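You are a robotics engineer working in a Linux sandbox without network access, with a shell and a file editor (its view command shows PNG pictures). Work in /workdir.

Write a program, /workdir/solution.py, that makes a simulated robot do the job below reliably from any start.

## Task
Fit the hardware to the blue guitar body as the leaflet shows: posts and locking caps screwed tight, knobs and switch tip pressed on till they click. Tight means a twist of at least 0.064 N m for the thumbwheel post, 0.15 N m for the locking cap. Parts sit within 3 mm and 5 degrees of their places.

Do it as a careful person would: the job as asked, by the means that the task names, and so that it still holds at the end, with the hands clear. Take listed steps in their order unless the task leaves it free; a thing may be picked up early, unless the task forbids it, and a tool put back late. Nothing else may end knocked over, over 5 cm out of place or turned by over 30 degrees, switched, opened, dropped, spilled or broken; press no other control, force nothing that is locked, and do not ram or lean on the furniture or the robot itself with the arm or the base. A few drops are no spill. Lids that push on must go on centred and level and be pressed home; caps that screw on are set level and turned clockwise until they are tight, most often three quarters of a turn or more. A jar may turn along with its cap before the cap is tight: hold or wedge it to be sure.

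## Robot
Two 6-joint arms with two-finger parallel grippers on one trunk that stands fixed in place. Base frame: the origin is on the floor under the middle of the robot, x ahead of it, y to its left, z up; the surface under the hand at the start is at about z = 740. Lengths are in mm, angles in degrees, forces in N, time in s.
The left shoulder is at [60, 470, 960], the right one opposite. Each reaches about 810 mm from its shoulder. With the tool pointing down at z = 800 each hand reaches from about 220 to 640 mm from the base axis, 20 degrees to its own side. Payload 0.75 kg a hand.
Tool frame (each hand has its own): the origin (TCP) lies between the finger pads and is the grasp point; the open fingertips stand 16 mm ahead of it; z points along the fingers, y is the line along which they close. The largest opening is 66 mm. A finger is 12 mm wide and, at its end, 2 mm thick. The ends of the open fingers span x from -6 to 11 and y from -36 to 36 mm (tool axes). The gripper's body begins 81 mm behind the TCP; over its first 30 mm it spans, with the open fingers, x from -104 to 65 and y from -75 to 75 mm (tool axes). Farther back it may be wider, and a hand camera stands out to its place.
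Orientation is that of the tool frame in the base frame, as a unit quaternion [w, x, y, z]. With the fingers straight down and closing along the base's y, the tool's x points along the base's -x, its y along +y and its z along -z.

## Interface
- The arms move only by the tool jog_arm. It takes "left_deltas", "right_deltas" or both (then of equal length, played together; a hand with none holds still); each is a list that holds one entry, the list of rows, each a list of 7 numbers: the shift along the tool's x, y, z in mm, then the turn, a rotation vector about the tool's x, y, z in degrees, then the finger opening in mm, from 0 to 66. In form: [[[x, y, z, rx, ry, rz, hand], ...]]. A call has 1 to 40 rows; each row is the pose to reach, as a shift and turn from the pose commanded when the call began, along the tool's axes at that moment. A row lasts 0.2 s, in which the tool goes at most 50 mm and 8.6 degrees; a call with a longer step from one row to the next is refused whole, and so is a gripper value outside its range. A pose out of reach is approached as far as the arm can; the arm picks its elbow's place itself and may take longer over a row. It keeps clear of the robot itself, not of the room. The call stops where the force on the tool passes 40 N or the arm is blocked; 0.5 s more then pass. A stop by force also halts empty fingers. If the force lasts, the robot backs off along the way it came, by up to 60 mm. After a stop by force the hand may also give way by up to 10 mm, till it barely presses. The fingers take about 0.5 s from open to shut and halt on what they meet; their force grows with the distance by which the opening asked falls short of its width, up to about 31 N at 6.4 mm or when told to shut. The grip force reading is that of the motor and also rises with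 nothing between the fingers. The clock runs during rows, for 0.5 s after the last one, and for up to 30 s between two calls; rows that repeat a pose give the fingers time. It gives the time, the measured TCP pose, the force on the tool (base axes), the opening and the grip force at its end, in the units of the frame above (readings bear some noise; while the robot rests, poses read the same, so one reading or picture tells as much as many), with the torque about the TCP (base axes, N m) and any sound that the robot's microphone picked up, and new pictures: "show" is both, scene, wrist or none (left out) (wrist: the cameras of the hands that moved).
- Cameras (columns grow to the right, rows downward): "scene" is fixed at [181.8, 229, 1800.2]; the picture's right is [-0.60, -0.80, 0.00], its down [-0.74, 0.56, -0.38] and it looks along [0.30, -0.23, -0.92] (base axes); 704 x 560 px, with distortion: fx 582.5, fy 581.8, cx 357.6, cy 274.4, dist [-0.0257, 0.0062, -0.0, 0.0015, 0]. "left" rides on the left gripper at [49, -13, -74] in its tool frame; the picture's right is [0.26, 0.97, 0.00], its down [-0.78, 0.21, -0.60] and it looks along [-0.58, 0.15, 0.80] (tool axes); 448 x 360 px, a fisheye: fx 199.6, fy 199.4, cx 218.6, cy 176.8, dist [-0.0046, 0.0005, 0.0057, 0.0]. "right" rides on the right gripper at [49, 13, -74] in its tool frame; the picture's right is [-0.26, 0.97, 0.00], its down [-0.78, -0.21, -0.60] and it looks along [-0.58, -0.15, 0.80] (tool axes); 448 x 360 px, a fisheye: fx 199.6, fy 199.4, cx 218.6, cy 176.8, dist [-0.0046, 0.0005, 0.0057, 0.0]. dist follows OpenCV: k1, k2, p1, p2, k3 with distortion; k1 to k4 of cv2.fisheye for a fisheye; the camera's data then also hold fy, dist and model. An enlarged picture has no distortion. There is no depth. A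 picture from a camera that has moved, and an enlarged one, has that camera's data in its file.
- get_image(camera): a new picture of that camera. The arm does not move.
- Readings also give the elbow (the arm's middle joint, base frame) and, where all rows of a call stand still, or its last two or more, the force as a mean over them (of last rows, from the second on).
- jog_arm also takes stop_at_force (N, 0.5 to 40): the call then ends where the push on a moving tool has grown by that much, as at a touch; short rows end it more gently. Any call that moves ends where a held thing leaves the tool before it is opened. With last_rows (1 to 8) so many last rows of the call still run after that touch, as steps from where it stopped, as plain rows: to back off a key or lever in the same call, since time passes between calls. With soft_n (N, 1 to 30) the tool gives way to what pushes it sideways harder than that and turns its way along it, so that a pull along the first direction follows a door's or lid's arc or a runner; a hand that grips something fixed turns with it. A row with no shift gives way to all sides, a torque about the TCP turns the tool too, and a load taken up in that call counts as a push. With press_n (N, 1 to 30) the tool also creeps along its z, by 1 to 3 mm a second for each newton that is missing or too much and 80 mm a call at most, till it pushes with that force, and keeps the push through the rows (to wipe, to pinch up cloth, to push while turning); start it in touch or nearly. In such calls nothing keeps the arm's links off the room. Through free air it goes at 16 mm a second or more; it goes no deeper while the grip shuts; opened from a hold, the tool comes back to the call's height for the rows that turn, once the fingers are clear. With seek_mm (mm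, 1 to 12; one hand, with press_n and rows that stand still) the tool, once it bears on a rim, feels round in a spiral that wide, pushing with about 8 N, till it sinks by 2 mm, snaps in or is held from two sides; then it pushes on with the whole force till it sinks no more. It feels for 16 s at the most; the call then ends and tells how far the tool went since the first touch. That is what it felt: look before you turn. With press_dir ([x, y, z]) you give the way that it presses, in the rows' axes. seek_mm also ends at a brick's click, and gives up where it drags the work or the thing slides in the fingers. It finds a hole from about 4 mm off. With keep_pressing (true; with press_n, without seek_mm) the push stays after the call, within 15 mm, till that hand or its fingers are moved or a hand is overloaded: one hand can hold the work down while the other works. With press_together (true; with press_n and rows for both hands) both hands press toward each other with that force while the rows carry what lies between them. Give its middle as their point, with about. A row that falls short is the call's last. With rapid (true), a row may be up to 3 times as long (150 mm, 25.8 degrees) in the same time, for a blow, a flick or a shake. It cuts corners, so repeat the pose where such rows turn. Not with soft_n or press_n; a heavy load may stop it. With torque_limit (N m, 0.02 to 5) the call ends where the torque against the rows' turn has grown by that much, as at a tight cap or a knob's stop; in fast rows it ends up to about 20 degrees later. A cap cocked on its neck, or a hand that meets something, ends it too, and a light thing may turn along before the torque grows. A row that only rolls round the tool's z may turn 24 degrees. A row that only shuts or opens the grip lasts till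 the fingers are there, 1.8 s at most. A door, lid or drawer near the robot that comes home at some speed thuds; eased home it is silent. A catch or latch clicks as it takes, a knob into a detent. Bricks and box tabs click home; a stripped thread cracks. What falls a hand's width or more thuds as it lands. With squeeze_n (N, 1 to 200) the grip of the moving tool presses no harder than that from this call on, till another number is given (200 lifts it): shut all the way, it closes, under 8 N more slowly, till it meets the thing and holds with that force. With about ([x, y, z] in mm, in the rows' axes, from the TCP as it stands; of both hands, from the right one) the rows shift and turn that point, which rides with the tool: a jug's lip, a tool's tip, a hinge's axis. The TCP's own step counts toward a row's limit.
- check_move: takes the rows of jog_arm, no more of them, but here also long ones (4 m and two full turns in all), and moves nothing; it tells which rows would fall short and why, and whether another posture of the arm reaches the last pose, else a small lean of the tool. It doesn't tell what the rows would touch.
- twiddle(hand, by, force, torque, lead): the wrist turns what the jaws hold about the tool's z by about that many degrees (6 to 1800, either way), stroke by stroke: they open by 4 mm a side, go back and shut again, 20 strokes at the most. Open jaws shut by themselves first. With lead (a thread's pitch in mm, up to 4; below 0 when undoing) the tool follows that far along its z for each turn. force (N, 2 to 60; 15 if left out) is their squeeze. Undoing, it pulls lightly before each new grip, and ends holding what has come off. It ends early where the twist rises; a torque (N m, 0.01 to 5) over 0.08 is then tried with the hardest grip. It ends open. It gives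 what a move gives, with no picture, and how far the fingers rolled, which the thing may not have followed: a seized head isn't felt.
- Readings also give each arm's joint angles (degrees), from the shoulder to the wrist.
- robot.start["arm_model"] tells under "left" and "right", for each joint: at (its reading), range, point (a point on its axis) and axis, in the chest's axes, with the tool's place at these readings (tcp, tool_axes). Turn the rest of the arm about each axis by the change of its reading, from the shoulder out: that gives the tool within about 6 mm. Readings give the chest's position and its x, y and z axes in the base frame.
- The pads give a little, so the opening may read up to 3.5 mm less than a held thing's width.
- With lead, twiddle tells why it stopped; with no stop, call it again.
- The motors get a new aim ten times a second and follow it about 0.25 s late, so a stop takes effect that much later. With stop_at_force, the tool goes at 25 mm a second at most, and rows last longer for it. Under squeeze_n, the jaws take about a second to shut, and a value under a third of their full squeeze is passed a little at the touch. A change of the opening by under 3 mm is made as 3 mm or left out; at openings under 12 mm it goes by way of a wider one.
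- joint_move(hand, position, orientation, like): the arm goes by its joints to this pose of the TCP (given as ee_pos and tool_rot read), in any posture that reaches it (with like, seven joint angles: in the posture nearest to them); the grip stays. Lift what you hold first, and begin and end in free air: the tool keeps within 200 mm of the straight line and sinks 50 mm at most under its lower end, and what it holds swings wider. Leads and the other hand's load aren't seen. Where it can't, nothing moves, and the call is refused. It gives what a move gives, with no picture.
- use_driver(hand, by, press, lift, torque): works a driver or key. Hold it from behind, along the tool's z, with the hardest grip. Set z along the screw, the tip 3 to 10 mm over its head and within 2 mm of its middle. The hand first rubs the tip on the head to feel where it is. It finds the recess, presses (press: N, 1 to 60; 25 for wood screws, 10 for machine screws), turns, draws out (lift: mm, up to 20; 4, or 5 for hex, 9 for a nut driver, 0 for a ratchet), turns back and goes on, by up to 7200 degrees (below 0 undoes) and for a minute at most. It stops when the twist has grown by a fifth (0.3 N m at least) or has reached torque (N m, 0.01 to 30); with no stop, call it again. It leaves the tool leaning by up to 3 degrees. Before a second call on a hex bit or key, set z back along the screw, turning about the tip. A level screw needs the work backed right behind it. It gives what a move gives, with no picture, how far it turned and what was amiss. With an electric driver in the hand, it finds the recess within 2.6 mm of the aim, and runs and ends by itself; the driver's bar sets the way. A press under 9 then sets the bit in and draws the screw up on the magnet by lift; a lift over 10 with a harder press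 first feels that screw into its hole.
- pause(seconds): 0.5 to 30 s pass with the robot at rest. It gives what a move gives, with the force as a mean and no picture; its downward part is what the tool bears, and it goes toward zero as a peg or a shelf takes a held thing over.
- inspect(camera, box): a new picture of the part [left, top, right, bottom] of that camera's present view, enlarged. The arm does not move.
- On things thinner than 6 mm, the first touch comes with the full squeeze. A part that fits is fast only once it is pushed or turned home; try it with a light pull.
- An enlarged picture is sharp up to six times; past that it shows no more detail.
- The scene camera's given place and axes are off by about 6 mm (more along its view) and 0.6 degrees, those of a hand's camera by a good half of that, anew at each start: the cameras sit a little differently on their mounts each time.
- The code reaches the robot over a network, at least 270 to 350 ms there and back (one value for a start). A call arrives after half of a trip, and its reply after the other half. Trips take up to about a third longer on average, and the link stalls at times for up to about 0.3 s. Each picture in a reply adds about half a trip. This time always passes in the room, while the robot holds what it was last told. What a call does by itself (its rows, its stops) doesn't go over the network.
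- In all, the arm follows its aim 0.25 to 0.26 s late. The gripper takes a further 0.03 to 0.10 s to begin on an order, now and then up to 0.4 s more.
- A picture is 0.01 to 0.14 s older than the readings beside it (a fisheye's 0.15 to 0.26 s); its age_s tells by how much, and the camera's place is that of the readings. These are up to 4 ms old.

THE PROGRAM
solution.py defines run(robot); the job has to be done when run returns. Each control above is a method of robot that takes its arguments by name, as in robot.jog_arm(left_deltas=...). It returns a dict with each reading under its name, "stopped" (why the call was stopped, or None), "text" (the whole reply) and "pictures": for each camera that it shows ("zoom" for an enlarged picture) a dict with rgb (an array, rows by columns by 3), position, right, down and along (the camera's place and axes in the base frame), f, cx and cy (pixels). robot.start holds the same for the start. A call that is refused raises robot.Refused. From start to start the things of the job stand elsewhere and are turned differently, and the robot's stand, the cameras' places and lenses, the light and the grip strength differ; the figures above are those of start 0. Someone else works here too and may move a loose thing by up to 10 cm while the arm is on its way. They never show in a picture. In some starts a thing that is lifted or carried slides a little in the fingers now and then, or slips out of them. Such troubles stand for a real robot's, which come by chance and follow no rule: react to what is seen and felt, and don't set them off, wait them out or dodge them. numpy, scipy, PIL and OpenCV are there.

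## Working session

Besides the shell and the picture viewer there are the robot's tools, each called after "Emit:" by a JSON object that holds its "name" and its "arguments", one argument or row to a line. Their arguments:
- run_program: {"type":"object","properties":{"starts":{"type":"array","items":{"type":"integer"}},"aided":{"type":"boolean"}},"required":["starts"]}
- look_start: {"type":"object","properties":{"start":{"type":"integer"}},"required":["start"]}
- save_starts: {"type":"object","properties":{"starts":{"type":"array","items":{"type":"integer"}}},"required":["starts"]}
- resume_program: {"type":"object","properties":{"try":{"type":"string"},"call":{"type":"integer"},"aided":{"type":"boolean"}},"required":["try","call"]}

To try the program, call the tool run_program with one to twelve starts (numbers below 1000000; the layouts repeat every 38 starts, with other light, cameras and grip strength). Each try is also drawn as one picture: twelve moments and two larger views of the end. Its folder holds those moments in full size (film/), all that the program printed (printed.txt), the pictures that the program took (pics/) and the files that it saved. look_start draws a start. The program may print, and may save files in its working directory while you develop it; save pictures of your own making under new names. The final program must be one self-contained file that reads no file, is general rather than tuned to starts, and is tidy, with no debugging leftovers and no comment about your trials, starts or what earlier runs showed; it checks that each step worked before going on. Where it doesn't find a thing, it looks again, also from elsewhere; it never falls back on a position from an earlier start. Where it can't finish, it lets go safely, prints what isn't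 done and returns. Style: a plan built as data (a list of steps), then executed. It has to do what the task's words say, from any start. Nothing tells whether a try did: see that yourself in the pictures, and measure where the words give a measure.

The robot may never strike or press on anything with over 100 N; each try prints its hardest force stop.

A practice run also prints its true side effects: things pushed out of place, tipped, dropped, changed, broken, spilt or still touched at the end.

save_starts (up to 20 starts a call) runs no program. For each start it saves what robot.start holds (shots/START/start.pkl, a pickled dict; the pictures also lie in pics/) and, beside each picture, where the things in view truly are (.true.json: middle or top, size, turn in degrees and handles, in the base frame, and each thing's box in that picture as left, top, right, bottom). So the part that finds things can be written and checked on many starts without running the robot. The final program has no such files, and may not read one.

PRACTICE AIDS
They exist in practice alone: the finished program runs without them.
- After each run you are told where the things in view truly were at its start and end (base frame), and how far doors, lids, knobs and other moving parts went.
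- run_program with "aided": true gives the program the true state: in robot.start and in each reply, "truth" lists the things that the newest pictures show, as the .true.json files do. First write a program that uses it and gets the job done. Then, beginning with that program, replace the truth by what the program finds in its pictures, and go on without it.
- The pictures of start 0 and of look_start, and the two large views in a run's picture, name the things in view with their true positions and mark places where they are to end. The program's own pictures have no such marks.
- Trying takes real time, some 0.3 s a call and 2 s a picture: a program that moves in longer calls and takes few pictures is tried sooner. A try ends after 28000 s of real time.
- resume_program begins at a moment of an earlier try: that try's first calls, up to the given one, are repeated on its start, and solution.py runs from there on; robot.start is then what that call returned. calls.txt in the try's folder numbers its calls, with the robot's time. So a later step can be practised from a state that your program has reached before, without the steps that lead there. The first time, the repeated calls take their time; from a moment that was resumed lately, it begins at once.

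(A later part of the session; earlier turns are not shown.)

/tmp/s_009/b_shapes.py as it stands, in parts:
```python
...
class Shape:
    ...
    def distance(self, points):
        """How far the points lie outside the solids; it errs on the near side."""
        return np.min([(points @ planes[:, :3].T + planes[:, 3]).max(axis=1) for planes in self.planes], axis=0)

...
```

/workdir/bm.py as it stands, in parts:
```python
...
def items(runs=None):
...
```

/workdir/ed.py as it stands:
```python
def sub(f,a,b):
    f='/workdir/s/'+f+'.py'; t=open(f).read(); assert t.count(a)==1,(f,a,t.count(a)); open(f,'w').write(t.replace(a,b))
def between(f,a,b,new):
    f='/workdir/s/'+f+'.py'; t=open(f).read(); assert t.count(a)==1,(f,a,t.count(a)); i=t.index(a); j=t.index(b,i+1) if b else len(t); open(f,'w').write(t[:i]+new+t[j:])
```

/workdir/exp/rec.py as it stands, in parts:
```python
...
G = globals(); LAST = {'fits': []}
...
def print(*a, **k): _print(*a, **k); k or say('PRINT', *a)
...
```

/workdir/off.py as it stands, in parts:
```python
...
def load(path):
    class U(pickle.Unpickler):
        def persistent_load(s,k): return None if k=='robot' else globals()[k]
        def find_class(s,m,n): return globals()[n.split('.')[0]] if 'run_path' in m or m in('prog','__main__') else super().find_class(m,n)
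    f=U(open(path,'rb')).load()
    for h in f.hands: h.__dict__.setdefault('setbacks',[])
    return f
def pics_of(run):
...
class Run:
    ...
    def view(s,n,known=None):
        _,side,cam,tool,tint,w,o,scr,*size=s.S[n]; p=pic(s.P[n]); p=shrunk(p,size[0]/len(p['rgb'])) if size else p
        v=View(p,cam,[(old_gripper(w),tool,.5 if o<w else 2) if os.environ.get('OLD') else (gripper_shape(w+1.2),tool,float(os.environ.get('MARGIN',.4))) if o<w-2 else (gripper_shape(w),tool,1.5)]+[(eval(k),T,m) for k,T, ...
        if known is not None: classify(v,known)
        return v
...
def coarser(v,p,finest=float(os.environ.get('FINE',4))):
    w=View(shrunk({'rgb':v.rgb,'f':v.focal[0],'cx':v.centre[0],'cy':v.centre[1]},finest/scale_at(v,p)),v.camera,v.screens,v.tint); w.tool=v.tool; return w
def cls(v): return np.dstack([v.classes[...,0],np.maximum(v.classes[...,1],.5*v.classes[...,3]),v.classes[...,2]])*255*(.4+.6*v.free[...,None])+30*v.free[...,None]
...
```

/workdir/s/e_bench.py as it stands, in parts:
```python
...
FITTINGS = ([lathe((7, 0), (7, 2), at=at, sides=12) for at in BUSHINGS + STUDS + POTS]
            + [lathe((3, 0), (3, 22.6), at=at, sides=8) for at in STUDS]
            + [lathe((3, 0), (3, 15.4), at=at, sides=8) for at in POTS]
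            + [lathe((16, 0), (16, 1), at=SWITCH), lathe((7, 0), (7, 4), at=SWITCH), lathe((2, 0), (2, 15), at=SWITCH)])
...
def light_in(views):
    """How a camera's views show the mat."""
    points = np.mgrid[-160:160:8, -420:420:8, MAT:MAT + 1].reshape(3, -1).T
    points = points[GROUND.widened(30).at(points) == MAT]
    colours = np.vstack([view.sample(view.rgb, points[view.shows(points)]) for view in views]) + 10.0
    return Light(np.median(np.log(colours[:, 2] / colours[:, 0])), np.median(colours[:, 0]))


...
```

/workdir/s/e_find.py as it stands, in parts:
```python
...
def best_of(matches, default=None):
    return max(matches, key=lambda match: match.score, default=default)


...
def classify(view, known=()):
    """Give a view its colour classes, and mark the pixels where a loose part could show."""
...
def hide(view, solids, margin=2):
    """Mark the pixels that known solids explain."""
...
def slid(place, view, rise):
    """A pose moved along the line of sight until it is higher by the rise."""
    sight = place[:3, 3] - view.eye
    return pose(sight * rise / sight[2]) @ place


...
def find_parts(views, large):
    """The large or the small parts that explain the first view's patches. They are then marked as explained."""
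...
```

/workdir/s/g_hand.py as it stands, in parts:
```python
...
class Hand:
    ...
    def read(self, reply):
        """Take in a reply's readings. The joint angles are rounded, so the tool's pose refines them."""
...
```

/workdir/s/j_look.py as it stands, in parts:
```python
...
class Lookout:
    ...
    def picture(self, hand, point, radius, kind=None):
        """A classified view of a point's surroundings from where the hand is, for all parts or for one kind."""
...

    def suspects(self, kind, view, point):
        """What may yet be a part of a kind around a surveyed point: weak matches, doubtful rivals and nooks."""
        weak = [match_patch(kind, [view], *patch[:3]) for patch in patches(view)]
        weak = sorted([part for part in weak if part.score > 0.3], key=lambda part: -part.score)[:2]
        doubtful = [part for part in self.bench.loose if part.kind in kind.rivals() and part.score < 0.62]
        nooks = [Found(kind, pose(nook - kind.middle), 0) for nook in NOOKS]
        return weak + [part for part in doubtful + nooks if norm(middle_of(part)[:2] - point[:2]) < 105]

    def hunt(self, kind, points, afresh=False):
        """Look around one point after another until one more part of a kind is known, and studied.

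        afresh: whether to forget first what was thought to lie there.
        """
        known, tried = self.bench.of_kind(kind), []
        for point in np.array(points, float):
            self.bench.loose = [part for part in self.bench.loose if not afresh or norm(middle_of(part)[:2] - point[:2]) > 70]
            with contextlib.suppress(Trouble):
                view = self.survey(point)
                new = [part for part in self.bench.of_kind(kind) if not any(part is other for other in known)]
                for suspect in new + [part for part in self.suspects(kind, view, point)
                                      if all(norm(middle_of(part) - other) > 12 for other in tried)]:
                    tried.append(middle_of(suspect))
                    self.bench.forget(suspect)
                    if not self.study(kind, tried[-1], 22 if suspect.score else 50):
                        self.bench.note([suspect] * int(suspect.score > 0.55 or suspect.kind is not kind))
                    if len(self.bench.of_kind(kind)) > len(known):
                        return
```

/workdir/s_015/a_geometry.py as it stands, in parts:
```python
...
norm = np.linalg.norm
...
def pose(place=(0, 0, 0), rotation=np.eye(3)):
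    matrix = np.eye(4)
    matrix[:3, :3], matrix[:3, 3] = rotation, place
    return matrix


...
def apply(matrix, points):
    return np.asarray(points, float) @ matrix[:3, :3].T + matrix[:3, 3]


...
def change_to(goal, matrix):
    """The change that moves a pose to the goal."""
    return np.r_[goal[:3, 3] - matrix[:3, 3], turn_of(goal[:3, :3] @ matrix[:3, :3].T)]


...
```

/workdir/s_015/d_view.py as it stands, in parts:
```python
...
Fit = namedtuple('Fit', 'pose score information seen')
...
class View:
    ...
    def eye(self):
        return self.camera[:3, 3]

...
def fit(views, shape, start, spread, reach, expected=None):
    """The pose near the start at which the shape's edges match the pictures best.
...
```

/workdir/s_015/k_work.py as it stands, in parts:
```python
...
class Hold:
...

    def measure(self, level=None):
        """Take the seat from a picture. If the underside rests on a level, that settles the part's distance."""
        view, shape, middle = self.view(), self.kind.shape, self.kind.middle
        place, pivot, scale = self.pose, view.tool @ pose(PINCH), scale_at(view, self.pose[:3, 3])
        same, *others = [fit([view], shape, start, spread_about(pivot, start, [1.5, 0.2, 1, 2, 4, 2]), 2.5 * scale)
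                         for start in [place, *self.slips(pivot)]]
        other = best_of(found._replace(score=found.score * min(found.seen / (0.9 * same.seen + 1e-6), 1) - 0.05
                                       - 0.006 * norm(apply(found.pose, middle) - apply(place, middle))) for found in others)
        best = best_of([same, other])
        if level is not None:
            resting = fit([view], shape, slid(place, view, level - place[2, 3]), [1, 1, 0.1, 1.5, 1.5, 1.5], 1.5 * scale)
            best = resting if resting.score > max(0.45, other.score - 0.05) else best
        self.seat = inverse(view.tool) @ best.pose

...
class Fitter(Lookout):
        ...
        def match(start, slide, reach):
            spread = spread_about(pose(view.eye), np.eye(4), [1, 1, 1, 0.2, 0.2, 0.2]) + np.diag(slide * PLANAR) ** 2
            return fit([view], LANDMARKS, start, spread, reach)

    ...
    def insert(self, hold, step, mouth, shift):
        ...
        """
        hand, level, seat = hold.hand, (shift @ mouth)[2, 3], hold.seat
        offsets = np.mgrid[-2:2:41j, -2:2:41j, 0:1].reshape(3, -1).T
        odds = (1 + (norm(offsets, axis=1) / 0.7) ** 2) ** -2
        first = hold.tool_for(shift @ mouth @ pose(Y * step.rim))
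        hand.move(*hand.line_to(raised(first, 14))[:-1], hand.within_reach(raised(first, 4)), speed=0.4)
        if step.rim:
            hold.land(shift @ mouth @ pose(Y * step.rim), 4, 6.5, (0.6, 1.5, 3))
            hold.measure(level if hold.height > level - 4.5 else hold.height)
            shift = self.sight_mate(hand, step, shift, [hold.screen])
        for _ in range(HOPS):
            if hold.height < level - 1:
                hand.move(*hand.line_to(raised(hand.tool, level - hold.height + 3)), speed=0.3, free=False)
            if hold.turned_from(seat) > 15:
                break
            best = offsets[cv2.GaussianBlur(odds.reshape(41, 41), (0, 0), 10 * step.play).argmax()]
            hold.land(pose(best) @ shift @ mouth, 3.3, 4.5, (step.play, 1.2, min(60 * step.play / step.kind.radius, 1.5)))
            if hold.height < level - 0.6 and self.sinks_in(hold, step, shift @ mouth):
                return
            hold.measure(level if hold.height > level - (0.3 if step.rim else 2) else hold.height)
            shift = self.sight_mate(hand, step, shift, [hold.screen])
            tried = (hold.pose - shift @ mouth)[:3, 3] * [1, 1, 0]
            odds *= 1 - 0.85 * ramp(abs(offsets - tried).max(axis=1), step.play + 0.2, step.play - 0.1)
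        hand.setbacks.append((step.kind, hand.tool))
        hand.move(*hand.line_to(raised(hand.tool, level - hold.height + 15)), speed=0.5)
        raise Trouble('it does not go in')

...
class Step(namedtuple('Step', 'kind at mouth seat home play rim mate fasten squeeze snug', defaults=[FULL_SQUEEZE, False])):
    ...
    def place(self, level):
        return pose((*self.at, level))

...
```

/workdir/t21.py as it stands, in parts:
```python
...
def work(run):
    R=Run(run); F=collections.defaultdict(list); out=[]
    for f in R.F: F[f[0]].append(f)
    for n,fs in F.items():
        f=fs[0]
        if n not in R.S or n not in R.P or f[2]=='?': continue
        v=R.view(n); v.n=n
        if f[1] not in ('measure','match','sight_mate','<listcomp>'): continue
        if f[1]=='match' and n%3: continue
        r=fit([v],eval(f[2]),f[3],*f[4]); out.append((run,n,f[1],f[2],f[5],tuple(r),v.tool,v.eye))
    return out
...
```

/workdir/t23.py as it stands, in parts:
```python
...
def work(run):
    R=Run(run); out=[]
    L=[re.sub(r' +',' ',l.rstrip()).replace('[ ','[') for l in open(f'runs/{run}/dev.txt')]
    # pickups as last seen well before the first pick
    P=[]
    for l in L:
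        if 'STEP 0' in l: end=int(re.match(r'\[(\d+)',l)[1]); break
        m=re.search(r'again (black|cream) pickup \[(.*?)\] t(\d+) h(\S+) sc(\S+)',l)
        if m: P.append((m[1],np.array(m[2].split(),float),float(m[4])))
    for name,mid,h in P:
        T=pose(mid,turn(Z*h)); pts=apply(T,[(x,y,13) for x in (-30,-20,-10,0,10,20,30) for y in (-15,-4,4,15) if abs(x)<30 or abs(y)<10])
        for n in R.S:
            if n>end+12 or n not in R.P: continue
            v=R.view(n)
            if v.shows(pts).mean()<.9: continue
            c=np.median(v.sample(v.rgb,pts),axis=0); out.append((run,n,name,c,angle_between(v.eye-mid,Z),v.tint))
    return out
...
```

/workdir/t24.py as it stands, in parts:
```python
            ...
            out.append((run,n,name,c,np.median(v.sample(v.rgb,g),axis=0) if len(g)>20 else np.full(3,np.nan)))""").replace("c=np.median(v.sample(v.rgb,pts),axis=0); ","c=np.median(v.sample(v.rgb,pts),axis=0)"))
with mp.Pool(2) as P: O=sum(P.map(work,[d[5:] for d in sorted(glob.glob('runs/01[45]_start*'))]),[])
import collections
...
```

```bash
cd /workdir && python3 - <<'EOF'
t=open('off.py').read()
t=t.replace("    for h in f.hands: h.__dict__.setdefault('setbacks',[])\n","    for h in f.hands: h.__dict__.setdefault('setbacks',[]); h.__dict__.setdefault('light',Light(h.__dict__.get('tint',0)))\n")
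t=t.replace("for k,T,m in scr if k],tint)","for k,T,m in scr if k],Light(*tint) if isinstance(tint,tuple) else Light(tint,getattr(s,'level',{}).get(side,125)))")
t=t.replace("v.screens,v.tint)","v.screens,v.light)")
open('off.py','w').write(t)
EOF
cat > t26.py <<'EOF'
from off import *
import re, multiprocessing as mp
def work(run):
    R=Run(run); out=[]
    L=[re.sub(r' +',' ',l.rstrip()).replace('[ ','[') for l in open(f'runs/{run}/dev.txt')]
    end=next(int(re.match(r'\[(\d+)',l)[1]) for l in L if 'STEP 0' in l)
    V=[R.view(n) for n in R.S if n<=end and n in R.P and R.S[n][4]!=0]
    wide=[v for v in V if v.eye[2]>130 and len(v.rgb)/v.focal[0]>.9]
    lev={s:light_in([v for v in wide if v.side==s]).level for s in ('left','right') if any(v.side==s for v in wide)}
    if max(lev.values())<130: return '%s %s'%(run,{k:int(x) for k,x in lev.items()})
    txt='%s %s'%(run,{k:int(x) for k,x in lev.items()})
    for v in wide:
        res=[]
        for l in (125,lev[v.side]):
            v.light=Light(v.light.tint,l); classify(v,FITTINGS); hide(v,FITTINGS,4)
            res.append(sorted('%s %.2f'%(p.kind.name,p.score) for p in find_parts([v],True)))
        if res[0] or res[1]: txt+='\n    %d %s\n    -> %s'%(v.n,*res)
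    return txt
with mp.Pool(2) as P:
    for t in P.imap(work,[d[5:] for d in sorted(glob.glob('runs/01[45]_start*'))]): print(t,flush=True)
EOF
timeout 570 python3 t26.py
```

```text
014_start0 {'left': 112, 'right': 121}
014_start1 {'left': 151, 'right': 130}
    25 ['pickup ring 0.80']
    -> ['pickup ring 0.78']
    31 ['cream pickup 0.71', 'pickup ring 0.74']
    -> ['cream pickup 0.71', 'pickup ring 0.72']
    38 ['black pickup 0.73', 'pickup ring 0.64']
    -> ['black pickup 0.74', 'pickup ring 0.64']
    52 ['bridge 0.79', 'tailpiece 0.85']
    -> ['bridge 0.79', 'tailpiece 0.85']
    53 ['bridge 0.80', 'tailpiece 0.67']
    -> ['bridge 0.80', 'tailpiece 0.67']
    54 ['bridge 0.67', 'tailpiece 0.80']
    -> ['bridge 0.67', 'tailpiece 0.80']
    57 ['bridge 0.78', 'tailpiece 0.68']
    -> ['bridge 0.78', 'tailpiece 0.68']
014_start10 {'left': 121, 'right': 110}
014_start12 {'left': 141, 'right': 133}
    25 ['pickup ring 0.71']
    -> ['pickup ring 0.70']
    31 ['black pickup 0.68', 'pickup ring 0.73', 'pickup ring 0.78']
    -> ['black pickup 0.70', 'pickup ring 0.71', 'pickup ring 0.76']
    32 ['pickup ring 0.72']
    -> ['pickup ring 0.71']
    39 ['cream pickup 0.74']
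    -> ['cream pickup 0.73']
    43 ['tailpiece 0.74']
    -> ['tailpiece 0.74']
    52 ['tailpiece 0.53', 'tailpiece 0.85']
    -> ['tailpiece 0.53', 'tailpiece 0.85']
    58 ['tailpiece 0.52', 'tailpiece 0.84']
    -> ['tailpiece 0.52', 'tailpiece 0.84']
014_start13 {'left': 118, 'right': 110}
014_start14 {'left': 107, 'right': 98}
014_start18 {'left': 153, 'right': 125}
    26 ['pickup ring 0.64']
    -> ['pickup ring 0.62']
    32 ['cream pickup 0.77', 'pickup ring 0.70']
    -> ['cream pickup 0.76', 'pickup ring 0.68']
    37 ['black pickup 0.75']
    -> ['black pickup 0.77']
    50 ['bridge 0.78', 'tailpiece 0.80']
    -> ['bridge 0.78', 'tailpiece 0.80']
    51 ['bridge 0.80', 'tailpiece 0.82']
    -> ['bridge 0.80', 'tailpiece 0.82']
    52 ['bridge 0.74', 'tailpiece 0.83']
    -> ['bridge 0.74', 'tailpiece 0.83']
    57 ['bridge 0.79', 'tailpiece 0.86']
    -> ['bridge 0.79', 'tailpiece 0.86']
014_start4 {'left': 124, 'right': 119}
014_start6 {'left': 132, 'right': 109}
    25 ['pickup ring 0.61']
    -> ['pickup ring 0.60']
    26 ['pickup ring 0.66']
    -> ['pickup ring 0.65']
    32 ['cream pickup 0.64', 'pickup ring 0.62', 'pickup ring 0.76']
    -> ['black pickup 0.60', 'cream pickup 0.64', 'pickup ring 0.61', 'pickup ring 0.75']
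    34 ['cream pickup 0.71']
    -> ['cream pickup 0.71']
    45 ['tailpiece 0.67']
    -> ['tailpiece 0.67']
    54 ['bridge 0.67', 'tailpiece 0.74']
    -> ['bridge 0.67', 'tailpiece 0.74']
    58 ['tailpiece 0.81']
    -> ['tailpiece 0.81']
014_start7 {'left': 131, 'right': 103}
    25 ['pickup ring 0.68', 'pickup ring 0.73']
    -> ['pickup ring 0.67', 'pickup ring 0.73']
    31 ['pickup ring 0.62', 'pickup ring 0.76']
    -> ['pickup ring 0.62', 'pickup ring 0.75']
    32 ['cream pickup 0.64']
    -> ['cream pickup 0.64']
    40 ['black pickup 0.74', 'cream pickup 0.62']
    -> ['black pickup 0.74', 'cream pickup 0.62']
    45 ['tailpiece 0.77']
    -> ['tailpiece 0.77']
    52 ['tailpiece 0.79']
    -> ['tailpiece 0.79']
    57 ['bridge 0.69']
    -> ['bridge 0.69']
014_start8 {'left': 121, 'right': 120}
014_start9 {'left': 123, 'right': 107}
015_start20 {'left': 111, 'right': 104}
015_start21 {'left': 149, 'right': 118}
    25 ['pickup ring 0.75']
    -> ['pickup ring 0.74']
    32 ['cream pickup 0.72', 'pickup ring 0.71', 'pickup ring 0.83']
    -> ['cream pickup 0.72', 'pickup ring 0.69', 'pickup ring 0.80']
    33 ['cream pickup 0.79']
    -> ['cream pickup 0.78']
    41 ['black pickup 0.72', 'cream pickup 0.72']
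    -> ['black pickup 0.73', 'cream pickup 0.72']
    54 ['bridge 0.71', 'tailpiece 0.85']
    -> ['bridge 0.71', 'tailpiece 0.85']
    59 ['bridge 0.73', 'tailpiece 0.83']
    -> ['bridge 0.73', 'tailpiece 0.83']
015_start22 {'left': 154, 'right': 168}
    31 ['cream pickup 0.67', 'pickup ring 0.73', 'pickup ring 0.81']
    -> ['black pickup 0.74', 'pickup ring 0.70', 'pickup ring 0.78']
    40 ['cream pickup 0.72']
    -> ['black pickup 0.61', 'cream pickup 0.72']
    53 ['bridge 0.75']
    -> ['bridge 0.75']
    54 ['bridge 0.80']
    -> ['bridge 0.80']
    60 ['bridge 0.75', 'tailpiece 0.81']
    -> ['bridge 0.75', 'tailpiece 0.81']
015_start23 {'left': 137, 'right': 138}
    25 ['pickup ring 0.70']
    -> ['pickup ring 0.69']
    32 ['pickup ring 0.69', 'pickup ring 0.78']
    -> ['pickup ring 0.68', 'pickup ring 0.77']
    40 ['black pickup 0.73', 'cream pickup 0.68']
    -> ['black pickup 0.74', 'cream pickup 0.68']
    54 ['tailpiece 0.80']
    -> ['tailpiece 0.80']
    55 ['tailpiece 0.66']
    -> ['tailpiece 0.66']
    59 ['bridge 0.75', 'tailpiece 0.72']
    -> ['bridge 0.75', 'tailpiece 0.72']
015_start24 {'left': 134, 'right': 118}
    25 ['pickup ring 0.76']
    -> ['pickup ring 0.76']
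    26 ['pickup ring 0.78']
    -> ['pickup ring 0.78']
    34 ['cream pickup 0.73', 'pickup ring 0.70', 'pickup ring 0.84']
    -> ['cream pickup 0.73', 'pickup ring 0.69', 'pickup ring 0.83']
    36 ['cream pickup 0.76']
    -> ['cream pickup 0.75']
    42 ['black pickup 0.76', 'cream pickup 0.76']
    -> ['black pickup 0.76', 'cream pickup 0.75']
    54 ['tailpiece 0.84']
    -> ['tailpiece 0.84']
    58 ['bridge 0.77', 'tailpiece 0.83']
    -> ['bridge 0.77', 'tailpiece 0.83']
    59 ['bridge 0.75']
    -> ['bridge 0.75']
015_start25 {'left': 156, 'right': 140}
    25 ['pickup ring 0.74', 'pickup ring 0.76']
    -> ['pickup ring 0.73', 'pickup ring 0.74']
    26 ['pickup ring 0.76']
    -> ['pickup ring 0.75']
    34 ['black pickup 0.63', 'cream pickup 0.75', 'pickup ring 0.70', 'pickup ring 0.76']
    -> ['black pickup 0.64', 'cream pickup 0.75', 'pickup ring 0.67', 'pickup ring 0.73']
    43 ['cream pickup 0.65', 'cream pickup 0.69']
    -> ['black pickup 0.76', 'cream pickup 0.65']
    46 ['tailpiece 0.68']
    -> ['tailpiece 0.68']
    56 ['tailpiece 0.86']
    -> ['tailpiece 0.86']
    60 ['bridge 0.82', 'tailpiece 0.83']
    -> ['bridge 0.82', 'tailpiece 0.83']
015_start26 {'left': 144, 'right': 106}
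    33 ['black pickup 0.64', 'cream pickup 0.69', 'pickup ring 0.68', 'pickup ring 0.75']
    -> ['black pickup 0.68', 'cream pickup 0.68', 'pickup ring 0.67', 'pickup ring 0.74']
    42 ['black pickup 0.66', 'cream pickup 0.68']
    -> ['black pickup 0.70', 'cream pickup 0.68']
    53 ['bridge 0.70', 'tailpiece 0.81']
    -> ['bridge 0.70', 'tailpiece 0.81']
    54 ['tailpiece 0.79']
    -> ['tailpiece 0.79']
    55 ['bridge 0.76', 'tailpiece 0.82']
    -> ['bridge 0.76', 'tailpiece 0.82']
    61 ['bridge 0.77', 'tailpiece 0.67']
    -> ['bridge 0.77', 'tailpiece 0.67']
015_start27 {'left': 158, 'right': 137}
    25 ['pickup ring 0.63', 'pickup ring 0.74']
    -> ['pickup ring 0.61', 'pickup ring 0.72']
    31 ['cream pickup 0.69', 'cream pickup 0.69', 'pickup ring 0.68', 'pickup ring 0.78']
    -> ['black pickup 0.74', 'cream pickup 0.69', 'pickup ring 0.66', 'pickup ring 0.75']
    32 ['cream pickup 0.73']
    -> ['cream pickup 0.73']
    40 ['black pickup 0.59', 'cream pickup 0.66']
    -> ['black pickup 0.71', 'cream pickup 0.66']
    47 ['bridge 0.77']
    -> ['bridge 0.77']
    58 ['bridge 0.76', 'tailpiece 0.82']
    -> ['bridge 0.76', 'tailpiece 0.82']
    59 ['bridge 0.76', 'tailpiece 0.81']
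    -> ['bridge 0.76', 'tailpiece 0.81']
    60 ['bridge 0.78', 'tailpiece 0.82']
    -> ['bridge 0.78', 'tailpiece 0.82']
    66 ['bridge 0.68', 'tailpiece 0.70']
    -> ['bridge 0.68', 'tailpiece 0.70']
015_start28 {'left': 197, 'right': 137}
    28 ['cream pickup 0.55', 'pickup ring 0.71', 'pickup ring 0.73']
    -> ['cream pickup 0.55', 'pickup ring 0.64', 'pickup ring 0.67']
    30 ['pickup ring 0.75']
    -> ['pickup ring 0.70']
    38 ['bridge 0.74', 'tailpiece 0.80']
    -> ['bridge 0.74', 'tailpiece 0.80']
    46 ['tailpiece 0.79']
    -> ['tailpiece 0.79']
015_start29 {'left': 97, 'right': 128}
015_start30 {'left': 143, 'right': 117}
    32 ['cream pickup 0.71', 'pickup ring 0.70', 'pickup ring 0.80']
    -> ['cream pickup 0.71', 'pickup ring 0.69', 'pickup ring 0.78']
    34 ['pickup ring 0.72']
    -> ['pickup ring 0.71']
    42 ['black pickup 0.71', 'cream pickup 0.71']
    -> ['black pickup 0.74', 'cream pickup 0.71']
    46 ['bridge 0.74', 'tailpiece 0.83']
    -> ['bridge 0.74', 'tailpiece 0.83']
    53 ['bridge 0.66', 'tailpiece 0.83']
    -> ['bridge 0.66', 'tailpiece 0.83']
015_start31 {'left': 141, 'right': 123}
    25 ['pickup ring 0.67', 'pickup ring 0.74']
    -> ['pickup ring 0.67', 'pickup ring 0.73']
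    26 ['pickup ring 0.75']
    -> ['pickup ring 0.75']
    35 ['cream pickup 0.72', 'pickup ring 0.70', 'pickup ring 0.82']
    -> ['cream pickup 0.71', 'pickup ring 0.69', 'pickup ring 0.81']
    36 ['cream pickup 0.73']
    -> ['cream pickup 0.73']
    43 ['black pickup 0.76', 'cream pickup 0.74']
    -> ['black pickup 0.77', 'cream pickup 0.74']
    54 ['bridge 0.64', 'tailpiece 0.83']
    -> ['bridge 0.64', 'tailpiece 0.83']
    55 ['tailpiece 0.81']
    -> ['tailpiece 0.81']
    56 ['bridge 0.74']
    -> ['bridge 0.74']
    60 ['bridge 0.73', 'tailpiece 0.80']
    -> ['bridge 0.73', 'tailpiece 0.80']
```

```bash
cd /workdir && cat > e2.py <<'EOF'
from ed import *
sub('k_work','''    def measure(self, level=None):
        """Take the seat from a picture. If the underside rests on a level, that settles the part's distance."""''',
'''    def measure(self, rim=None, doubt=0):
        """Take the seat from a picture. If the part has landed on a rim, that level settles its distance.

        doubt: how far below the rim it may seem to be and yet be taken to rest on it.
        """''')
between('k_work',"        if level is not None:\n            resting","            best = resting if",'''        if rim is not None:
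            starts = [slid(place, view, (rim - place[2, 3]) * (place[2, 3] > rim - doubt))]
            starts += [slid(other.pose, view, rim - other.pose[2, 3])] * (best is other)
            resting = best_of(fit([view], shape, start, [1, 1, 0.1, 1.5, 1.5, 1.5], 1.5 * scale) for start in starts)
''')
sub('k_work',"hold.measure(level if hold.height > level - 4.5 else hold.height)","hold.measure(level, 4.5)")
sub('k_work',"hold.measure(level if hold.height > level - (0.3 if step.rim else 2) else hold.height)","hold.measure(level, 0.3 if step.rim else 2)")
sub('j_look','''    def suspects(self, kind, view, point):
        """What may yet be a part of a kind around a surveyed point: weak matches, doubtful rivals and nooks."""''',
'''    def suspects(self, kind, view, point, trusted):
        """What may yet be a part of a kind around a surveyed point: weak matches, rivals under a trusted score, and nooks."""''')
sub('j_look',"part.score < 0.62]","part.score < trusted]")
sub('j_look',"self.suspects(kind, view, point)","self.suspects(kind, view, point, 1 if afresh else 0.62)")
EOF
python3 e2.py; awk '/STEP 12/{f=1} f' runs/015_start24/dev.txt | sed 's/  */ /g' | head -48 | cut -c1-190
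```

```text
[703 1632] STEP 12 saddle at (-26.25, 44) known cckkkttt
[707 1642] study saddle [ 0. 70. 12.] 50 -> None 
[716 1664] study saddle [ -16.17 -259.72 -24.48] 22 -> None 
[720 1675] study saddle [ 0. 0. 12.] 50 -> None ['saddle 0.49>0.12', 'locking cap 0.47>-0.06', 'switch tip 0.52>0.20']
[724 1690] study saddle [ 0. -88. 12.] 50 -> None ['saddle 0.46>0.25', 'locking cap 0.38>0.22', 'switch tip 0.48>0.22']
[728 1705] study saddle [ 0. -157. -10.] 50 -> None ['saddle 0.50>0.22', 'locking cap 0.29>0.19', 'switch tip 0.38>0.18']
[741 1738] study saddle [-95.57 239.14 -37.05] 22 -> None ['saddle 0.50>0.43', 'locking cap 0.14>0.17', 'switch tip 0.28>0.26']
[745 1752] study saddle [-96.08 247.85 -35.08] 22 -> saddle [-96.6 241.2 -36.1] t1 h54 sc0.81 ['saddle 0.82>0.81', 'locking cap 0.30>0.24', 'switch tip 0.56>0.52']
[745 1752] hunted saddle 1
[745 1752] plan saddle [-96.6 241.2 -36.1] t1 h54 sc0.81 w 6.4 left final lean -22 -23 tips [0. 0. 7.15] open 17.4
[747 1762] again saddle [-96.2 242.7 -36.2] t1 h54 sc0.74 [ 0.43 1.5 -0.12]
[748 1764] settle [-1.13 -0.02 -1.42] -> [-1.13 -0.02 -1.42] [ 0.07 0.36 -0.15] 0 calls
[749 1766] settle [-0.39 0.25 -0.19] -> [-0.39 0.25 -0.19] [0.07 0.16 0.06] 0 calls
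[752 1769] measure [-1.15 -0.41 1.39 -0.21 -4.18 0.2 ] sc 0.70 last 0.72 y 0.08 w 5.1
[754 1779] measure [-0.35 0.22 2.87 0.61 4.53 -0.4 ] sc 0.57 last 0.68 y 0.35 w 5.1
[755 1779] body [-1.82 -0.13 0.08 -0.32 0.01 -0.04] sc 0.79 seen 184
[756 1779] mate [-0.56 -0.56 -0.05 -1.04 -0. 0.34] sc 0.71 seen 539
[761 1790] settle [-1.58 -0.56 1.87] -> [-0.03 -0.14 -0.49] [-0.01 -0.24 -0.04] 4 calls
[762 1792] sink 10.0 [-28.03 37.41 21.67] -> [-29.54 38.81 14.82] F [1.6, -0.9, 1.4]
[763 1792] measure 18.0 [-0.51 -0.01 -0.72 0.01 -3.61 0.16] sc 0.80 last 0.64 y 0.35 w 5.1
[764 1792] mate [ 0.46 0.1 -0.07 -0.12 -0.15 0.1 ] sc 0.69 seen 351
[769 1802] settle [-3.05 -4.18 -0.69] -> [ 0.14 -0.14 0.38] [-0.33 -0.4 -0.32] 4 calls
[770 1804] sink 8.2 [-27.57 43.15 21.64] -> [-28.79 44.74 15.28] F [-2.7, 4.0, -0.2]
[771 1806] lowered 14.0 [-27.76 43.61 15.03] F [0.3, -1.1, 1.9]
[771 1806] sinks True [ 0.45 -0.27 -2.93 0.04 -0.22 -0.26]
[771 1806] inserted [ 0.86 -0.13 -3. -0.08 -0.36 -0.15] z 15.0
[774 1814] body [-0.68 0.43 -0.29 -0.05 -0.19 0.36] sc 0.78 seen 299
[775 1814] sighted left slant 44 bearing 103 dist 135
[777 1818] body [-0.6 0.92 -0.37 -0.09 0.06 0.4 ] sc 0.71 seen 297
[778 1818] sighted left slant 64 bearing 74 dist 133
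[781 1829] body [-0.37 -0.59 -0.03 0.09 -0.2 0.08] sc 0.80 seen 199
[782 1829] sighted right slant 52 bearing -104 dist 134
[782 1829] PRINT saddle at (-26.25, 44): it is not on its place; looking again
[784 1832] body [-0.48 -0.49 0. 0.18 -0.18 0.07] sc 0.79 seen 227
[785 1832] sighted right slant 52 bearing -104 dist 134
[787 1837] body [-0.62 -0.91 -0.57 0.07 -0.29 0.11] sc 0.75 seen 302
[788 1837] sighted right slant 63 bearing -150 dist 129
[791 1848] body [-0.69 1.01 -1.18 0.15 0.19 0.04] sc 0.93 seen 258
[792 1848] sighted left slant 21 bearing 78 dist 135
[796 1859] study saddle [-26.25 44. 24.95] 35 -> None ['saddle 0.50>0.31', 'locking cap 0.36>0.36', 'switch tip 0.47>0.33']
[804 1888] study saddle [ 0. 0. 12.] 50 -> None ['saddle 0.49>0.31', 'locking cap 0.44>0.30', 'switch tip 0.47>0.35']
[806 1902] study saddle [ 0. 70. 12.] 50 -> None 
[815 1920] hunted saddle 0
[821 1933] study saddle [ 0. 70. 12.] 50 -> switch tip [-30.5 44. 21.6] t50 h150 sc0.50 ['saddle 0.44>0.48', 'locking cap 0.44>0.40', 'switch tip 0.58>0.50']
[827 1953] study saddle [ 0. 0. 12.] 50 -> None 
[830 1966] study saddle [ 0. -88. 12.] 50 -> None 
[834 1978] study saddle [ 0. -157. -10.] 50 -> None ['saddle 0.49>0.33', 'locking cap 0.39>0.20', 'switch tip 0.54>0.39']
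[884 2089] hunted saddle 0
```

```bash
cd /workdir && cat > e3.py <<'EOF'
from ed import *
between('k_work',"        if rim is not None:\n            starts","            resting = best_of",'''        if rim is not None:
            level = rim if place[2, 3] > rim - doubt else place[2, 3]
            starts = [slid(start, view, height - start[2, 3])
                      for start, height in ((place, level), (best.pose, level if best is same else rim))]
''')
EOF
python3 e3.py; cat > t27.py <<'EOF'
from off import *
import multiprocessing as mp, collections
def work(run):
    R=Run(run); G=collections.defaultdict(list); out=[]
    for r in R.F:
        if r[1] in('measure','<listcomp>','<genexpr>') : G[r[0]].append(r)
    for n,L in G.items():
        rest=[r for r in L if np.ndim(r[4][0])==1 and list(r[4][0])==[1,1,.1,1.5,1.5,1.5]]
        if not rest: continue
        rest=rest[0]; fits=[Fit(*r[5]) for r in L if np.ndim(r[4][0])==2]; place=L[0][3]; kind=eval(L[0][2][:-6]); middle=kind.middle
        same,*others=fits
        other=best_of(f._replace(score=f.score*min(f.seen/(.9*same.seen+1e-6),1)-.05-.006*norm(apply(f.pose,middle)-apply(place,middle))) for f in others)
        best=best_of([same,other]); old=Fit(*rest[5]); level=rest[3][2,3]
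        if old.score>best.score-.04: out.append(None); continue
        v=R.view(n); new=fit([v],kind.shape,slid(best.pose,v,level-best.pose[2,3]),*rest[4])
        out.append('%s %d %s %s best %.2f dz %.1f | old %.2f %s | new %.2f %s d(new,old) %s'%(run,n,kind.name,'same' if best is same else 'OTHER',best.score,best.pose[2,3]-level,old.score,'ok' if old.score>max(.45,other.score-.05) else 'REJ',new.score,'ok' if max(new.score,old.score)>max(.45,other.score-.05) else 'REJ',change_to(new.pose,old.pose).round(1)))
    return out
with mp.Pool(2) as P: O=sum(P.map(work,[d[5:] for d in sorted(glob.glob('runs/015_start*'))]),[])
print(len(O)); print('\n'.join(o for o in O if o))
EOF
timeout 570 python3 t27.py | cut -c1-170
```

```text
293
015_start20 553 saddle same best 0.66 dz 0.1 | old 0.61 ok | new 0.66 ok d(new,old) [-0.5 -0.1  0.  -0.6  3.4 -0.8]
015_start20 675 saddle same best 0.86 dz 4.4 | old 0.67 REJ | new 0.67 REJ d(new,old) [-0.   0.1 -0.   0.3  0.1 -0.1]
015_start20 683 saddle same best 0.84 dz 4.7 | old 0.77 ok | new 0.73 ok d(new,old) [-0.  -0.   0.  -0.2  0.   0. ]
015_start20 690 saddle same best 0.83 dz 0.9 | old 0.67 REJ | new 0.67 REJ d(new,old) [-0.  0.  0.  0.  0. -0.]
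015_start20 698 saddle same best 0.84 dz 2.2 | old 0.56 REJ | new 0.58 REJ d(new,old) [-0.1 -0.1  0.  -0.2  0.4 -0.1]
015_start20 703 saddle same best 0.81 dz 2.2 | old 0.68 REJ | new 0.67 REJ d(new,old) [-0.  0.  0.  0.  0. -0.]
015_start20 711 saddle same best 0.83 dz 2.4 | old 0.75 ok | new 0.75 ok d(new,old) [-0.   0.1  0.   0.3  0.  -0. ]
015_start20 1156 knob same best 0.59 dz -1.3 | old 0.50 ok | new 0.49 ok d(new,old) [ 0.  -0.  -0.  -0.  -0.   0.3]
015_start21 813 saddle same best 0.85 dz 0.3 | old 0.79 ok | new 0.85 ok d(new,old) [ 0.1 -0.  -0.  -0.  -0.3 -0.1]
015_start22 186 pickup ring same best 0.97 dz 7.1 | old 0.48 REJ | new 0.47 REJ d(new,old) [-0.  -0.  -0.  -0.5 -0.5 -0. ]
015_start22 701 saddle same best 0.81 dz -0.0 | old 0.72 REJ | new 0.81 ok d(new,old) [ 0.8 -0.1  0.  -0.6 -3.6  0.8]
015_start22 854 tailpiece same best 0.70 dz -0.6 | old 0.62 ok | new 0.70 ok d(new,old) [-0.5  0.1  0.   1.8 -1.4  0.2]
015_start22 1299 switch tip same best 0.85 dz -1.7 | old 0.77 ok | new 0.77 ok d(new,old) [-0.  -0.   0.   0.  -0.   0.2]
015_start23 550 saddle same best 0.83 dz -1.6 | old 0.74 REJ | new 0.74 REJ d(new,old) [ 0.  -0.1 -0.  -0.2 -0.2 -0. ]
015_start23 738 saddle same best 0.82 dz -0.9 | old 0.71 REJ | new 0.71 REJ d(new,old) [ 0.  -0.  -0.  -0.1 -0.1 -0. ]
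015_start23 771 saddle same best 0.74 dz -1.3 | old 0.69 ok | new 0.70 ok d(new,old) [-0.   0.   0.   0.1  0.   0. ]
015_start24 213 thumbwheel post same best 0.64 dz 0.5 | old 0.57 ok | new 0.65 ok d(new,old) [-0.5 -0.7  0.  -0.7  0.5 -2.1]
015_start24 221 thumbwheel post same best 0.55 dz 1.2 | old 0.46 ok | new 0.45 ok d(new,old) [-0.1 -0.1  0.   0.1  0.  -0.7]
015_start24 230 thumbwheel post same best 0.47 dz 1.6 | old 0.40 REJ | new 0.40 REJ d(new,old) [-0.2 -0.3  0.1 -0.1  0.1  1.5]
015_start24 236 thumbwheel post OTHER best 0.56 dz 2.3 | old 0.46 REJ | new 0.42 REJ d(new,old) [-2.3 -3.2 -0.2 -3.8  2.8  0.9]
015_start24 550 saddle same best 0.76 dz -0.9 | old 0.66 REJ | new 0.68 ok d(new,old) [-0.   0.  -0.   0.1  0.2  0.1]
015_start24 625 saddle same best 0.73 dz -1.4 | old 0.68 ok | new 0.67 ok d(new,old) [ 0.   0.1  0.   0.6 -0.   0.2]
015_start24 685 saddle same best 0.76 dz -1.2 | old 0.63 REJ | new 0.66 REJ d(new,old) [-0.1  0.7  0.   2.9  0.8  0.5]
015_start24 693 saddle same best 0.68 dz -1.2 | old 0.62 ok | new 0.62 ok d(new,old) [ 0.   0.1  0.   0.6 -0.1  0.3]
015_start24 763 saddle same best 0.80 dz -2.6 | old 0.64 REJ | new 0.64 REJ d(new,old) [-1.  -0.2 -0.  -0.9  4.4 -0.2]
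015_start24 1260 locking cap OTHER best 0.62 dz -2.5 | old 0.57 ok | new 0.58 ok d(new,old) [-0.   0.1 -0.   0.3  0.1 -0. ]
015_start25 525 saddle OTHER best 0.70 dz -1.0 | old 0.61 REJ | new 0.65 ok d(new,old) [ 0.9  0.1  0.   0.5 -4.1  0.6]
015_start25 555 saddle same best 0.79 dz -2.6 | old 0.67 REJ | new 0.66 REJ d(new,old) [-0.2 -0.1 -0.  -0.5  0.7  0.1]
015_start25 582 saddle OTHER best 0.71 dz -0.4 | old 0.66 REJ | new 0.69 ok d(new,old) [ 1.2 -0.   0.  -0.2 -5.9  0.8]
015_start26 424 thumbwheel post same best 0.53 dz 1.2 | old 0.44 REJ | new 0.55 ok d(new,old) [ 1.4 -0.3 -0.  -2.1 -5.1 -0.6]
015_start27 781 saddle same best 0.80 dz -0.7 | old 0.66 REJ | new 0.65 REJ d(new,old) [-0.1 -0.  -0.  -0.   0.3 -0.5]
015_start27 796 saddle same best 0.77 dz -0.4 | old 0.66 REJ | new 0.80 ok d(new,old) [-0.   0.  -0.  -0.9  0.4  0.5]
015_start28 986 knob same best 0.67 dz -2.1 | old 0.57 REJ | new 0.57 REJ d(new,old) [ 0.  -0.   0.  -0.  -0.1 -0. ]
015_start29 637 saddle OTHER best 0.71 dz 4.7 | old 0.27 REJ | new 0.56 REJ d(new,old) [ 2.5  2.2 -0.  -0.  -0.6  0.1]
```

```bash
cd /workdir && awk -F'[][ ]' '$2>=655 && $2<=800' runs/015_start20/dev.txt | sed 's/  */ /g; s/\[ /[/g' | grep -v -e settle -e lowered | cut -c1-150 | head -90
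```

```text
[656 1431] sink 6.9 [-5.81 44.9 20.75] -> [-7.71 44.74 18.29] F [-4.9, 5.2, -0.8]
[657 1431] measure 17.9 [-0.97 0.19 1.88 0.06 -0.04 0.12] sc 0.88 last 0.91 y 1.22 w 5.1
[658 1431] mate [0.07 0. 0.01 -0.08 0.09 0.03] sc 0.61 seen 446
[663 1440] sink 6.1 [-5.26 43.81 19.96] -> [-6.36 44.72 16.59] F [-3.8, 4.2, -0.5]
[665 1444] sinks False [0.89 -1.18 -2.19 0.67 0.05 -0.16]
[666 1444] measure 16.2 [0.1 0.12 0.1 -0.46 0.54 -0.13] sc 0.78 last 0.77 y 1.28 w 5.1
[667 1444] mate [0.16 -0.25 0.03 0.15 -0.04 -0.06] sc 0.61 seen 422
[673 1456] sink 10.3 [-3.96 41.81 24.16] -> [-3.62 41.11 21.77] F [-2.9, 1.9, 3.7]
[674 1457] sink 8.9 [-3.62 41.11 21.77] -> [-2.66 39.63 21.84] F [-0.5, 0.6, 6.5]
[675 1457] measure 17.9 [0. -0.14 -0.36 0.47 -0.68 0.09] sc 0.86 last 0.67 y 1.20 w 5.1
[676 1457] mate [0.66 -0.22 -0.03 0.21 -0.03 -0.15] sc 0.54 seen 302
[681 1468] sink 13.6 [-2.45 42.01 27.47] -> [-2.13 41.41 22.16] F [2.4, -3.9, 6.6]
[682 1469] sink 9.3 [-2.13 41.41 22.16] -> [-1.46 40.43 22.44] F [1.7, -2.0, 6.2]
[683 1469] measure 17.9 [-2.24 0.57 4.45 -0.23 0.29 -0.15] sc 0.84 last 0.77 y 1.74 w 5.1
[684 1469] mate [-0.32 0.36 0.03 0.17 -0.06 0.11] sc 0.65 seen 419
[689 1480] sink 6.2 [-4.03 43.22 20.12] -> [-4.22 43.11 17.94] F [2.7, -2.3, 3.1]
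[690 1480] measure 17.9 [0.41 -0.11 -0.81 0.05 -0.09 0.09] sc 0.83 last 0.67 y 1.63 w 5.1
[691 1480] mate [-0.14 -0.1 0.03 -0.21 0.05 0.03] sc 0.62 seen 423
[696 1489] sink 6.8 [-4.76 43.18 20.74] -> [-5.44 43.85 19.08] F [1.2, -1.7, 0.5]
[697 1491] sink 6.2 [-5.44 43.85 19.08] -> [-5.37 43.97 19.28] F [1.8, -1.7, 0.0]
[698 1491] measure 17.9 [0.37 -0.14 -0.71 0.2 0. 0.03] sc 0.84 last 0.56 y 1.52 w 5.1
[699 1491] mate [-0.13 -0.19 0.05 -0.07 0.06 0.03] sc 0.62 seen 427
[701 1496] sink 8.7 [-4.33 43.14 22.64] -> [-5.34 43.89 19.7 ] F [0.8, -1.1, 0.1]
[702 1497] sink 6.7 [-5.34 43.89 19.7 ] -> [-5.57 43.75 19.2 ] F [-1.4, 2.7, 2.3]
[703 1497] measure 17.9 [0.32 -0.11 -0.64 0.14 -0.07 0. ] sc 0.81 last 0.68 y 1.42 w 5.1
[704 1497] mate [0.12 0.19 0.02 0.09 0.08 0.02] sc 0.65 seen 432
[709 1507] sink 7.1 [-4.89 43.84 21.07] -> [-5.1 43.92 19.8 ] F [-1.1, 0.5, 3.2]
[710 1509] sink 6.8 [-5.1 43.92 19.8 ] -> [-5.23 43.97 19.7 ] F [-1.2, 2.4, 3.8]
[711 1509] measure 17.9 [-0.93 0.41 1.86 -0.81 0.2 -0.05] sc 0.83 last 0.75 y 1.73 w 5.1
[712 1509] mate [-0.02 -0.02 0.01 -0.11 0.04 -0.05] sc 0.62 seen 435
[713 1512] PRINT saddle at (-5.25, 44): it does not go in; setting it aside
[716 1522] sink 4.0 [-3.93 282.93 -42.51] -> [-5.53 283.76 -45.98] F [-0.1, 0.1, -1.0]
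[718 1524] again saddle [-9. 284.9 -37. ] t0 h152 sc0.80 [-3.58 1.13 2.01]
[718 1524] plan saddle [-9. 284.9 -37. ] t0 h152 sc0.80 w 6.4 left final lean 0 0 tips [2. 0. 5.65] open 17.4
[720 1527] again saddle [-8.9 284.8 -37. ] t0 h152 sc0.77 [0.09 -0.07 0.02]
[727 1538] measure [0.41 0.14 -0.18 0.58 0.62 0.69] sc 0.78 last 0.77 y 0.71 w 5.1
[729 1542] measure [-0.11 0. 0.23 0.05 0.12 -0.2 ] sc 0.71 last 0.71 y 0.72 w 5.1
[730 1542] body [-0.19 0.69 -0.23 -0.02 -0.16 0.1 ] sc 0.87 seen 374
[731 1542] mate [0.89 0.49 0.08 0.32 -0.18 -0.13] sc 0.59 seen 404
[737 1554] sink 10.4 [-3.91 39.72 21.77] -> [-5.8 42.51 17.79] F [-1.8, 2.5, 0.1]
[738 1554] measure 17.9 [0.05 -0.02 -0.11 0.01 -0. -0.06] sc 0.67 last 0.67 y 0.71 w 5.1
[739 1554] mate [-1.28 -0.35 -0.16 0.05 -0.01 0.21] sc 0.53 seen 431
[744 1564] sink 6.5 [-5.94 44.79 19.66] -> [-6.36 45.74 17.93] F [-0.4, 0.0, 2.5]
[745 1564] measure 17.9 [0.88 -0.37 0.01 1.5 3.42 -0.24] sc 0.72 last 0.70 y 0.51 w 5.1
[746 1564] mate [0.05 0.14 0.06 -0.06 -0.06 -0.09] sc 0.51 seen 386
[751 1573] sink 6.7 [-5.52 44.4 19.98] -> [-6.65 45.27 14.95] F [-2.0, 2.2, -0.9]
[752 1575] sinks True [-0.1 -0.51 -3.96 0.61 0.74 -0.03]
[752 1575] inserted [-1.35 -0.72 -4.06 0.6 0.67 0.08] z 13.8
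[755 1580] body [-0.69 0.31 0.1 -0.01 -0.06 0.13] sc 0.78 seen 260
[756 1580] sighted left slant 45 bearing 180 dist 134
[756 1580] examine saddle at (-5.25, 44) [-0.05 -0.16 13.1 0.15 -1.4 0.21] sc 0.66 views 1 BEARS
[756 1580] DONE 10 266 s
[756 1580] STEP 11 saddle at (-15.75, 44) known cckkksstt
[756 1580] plan saddle [-156.4 265.5 -37. ] t1 h48 sc0.64 w 6.4 left final lean -1 0 tips [-2. 0. 5.65] open 17.4
[758 1585] again saddle [-156.3 266.3 -37. ] t0 h50 sc0.82 [0.08 0.81 0.05]
[765 1596] measure [0.17 0.12 -0.39 0.84 0.12 0.72] sc 0.84 last 0.84 y 0.72 w 5.1
[767 1601] measure [0.12 -0.07 0.24 0.27 0.3 0.24] sc 0.66 last 0.65 y 0.69 w 5.1
[768 1601] body [0.01 0.5 -0.22 -0.02 -0.14 0.09] sc 0.88 seen 407
[769 1601] mate [0.14 -0.09 0. -0.02 -0.14 -0.08] sc 0.57 seen 368
[772 1608] sink 11.2 [-14.82 48.96 22.49] -> [-14.97 48.6 17.25] F [0.7, -2.2, 1.4]
[773 1608] measure 17.8 [0.07 -0.01 -0.41 0.03 -0.24 -0.3 ] sc 0.76 last 0.76 y 0.68 w 5.1
[774 1608] mate [-0.06 -0.17 0.01 0.07 -0.1 0.17] sc 0.71 seen 280
[779 1618] sink 6.8 [-14.82 43.28 20.06] -> [-14.62 43.05 17.85] F [4.8, -4.1, 2.3]
[780 1618] measure 17.8 [0.02 -0.16 0.06 0.6 0.25 0.07] sc 0.76 last 0.76 y 0.59 w 5.1
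[781 1618] mate [-0.79 0.19 -0.03 0.02 0.28 0.07] sc 0.58 seen 379
[786 1628] sink 7.9 [-16.07 44.39 21.12] -> [-16.33 45.22 15.69] F [1.0, -2.8, 0.2]
[788 1631] sinks True [0.67 -0.16 -4.5 -0.75 -0.52 0.08]
[788 1631] inserted [-0.12 -0.17 -4.52 -0.66 -0.35 0.32] z 13.3
[791 1637] body [-0.57 -0.08 0.15 0.05 -0.03 0.12] sc 0.79 seen 255
[792 1637] sighted left slant 44 bearing -180 dist 135
[792 1637] examine saddle at (-15.75, 44) [-0.17 0.16 12.66 -0.87 0.8 0.45] sc 0.60 views 1 BEARS
[792 1637] DONE 11 56 s
[792 1637] STEP 12 saddle at (-26.25, 44) known cckkkstt
[792 1637] plan saddle [-158.5 352.1 -37. ] t0 h11 sc0.66 w 6.4 left final lean 0 0 tips [2. 0. 5.65] open 17.4
[794 1641] again saddle [-158.2 352.5 -37. ] t1 h12 sc0.76 [0.35 0.34 0.05]
```

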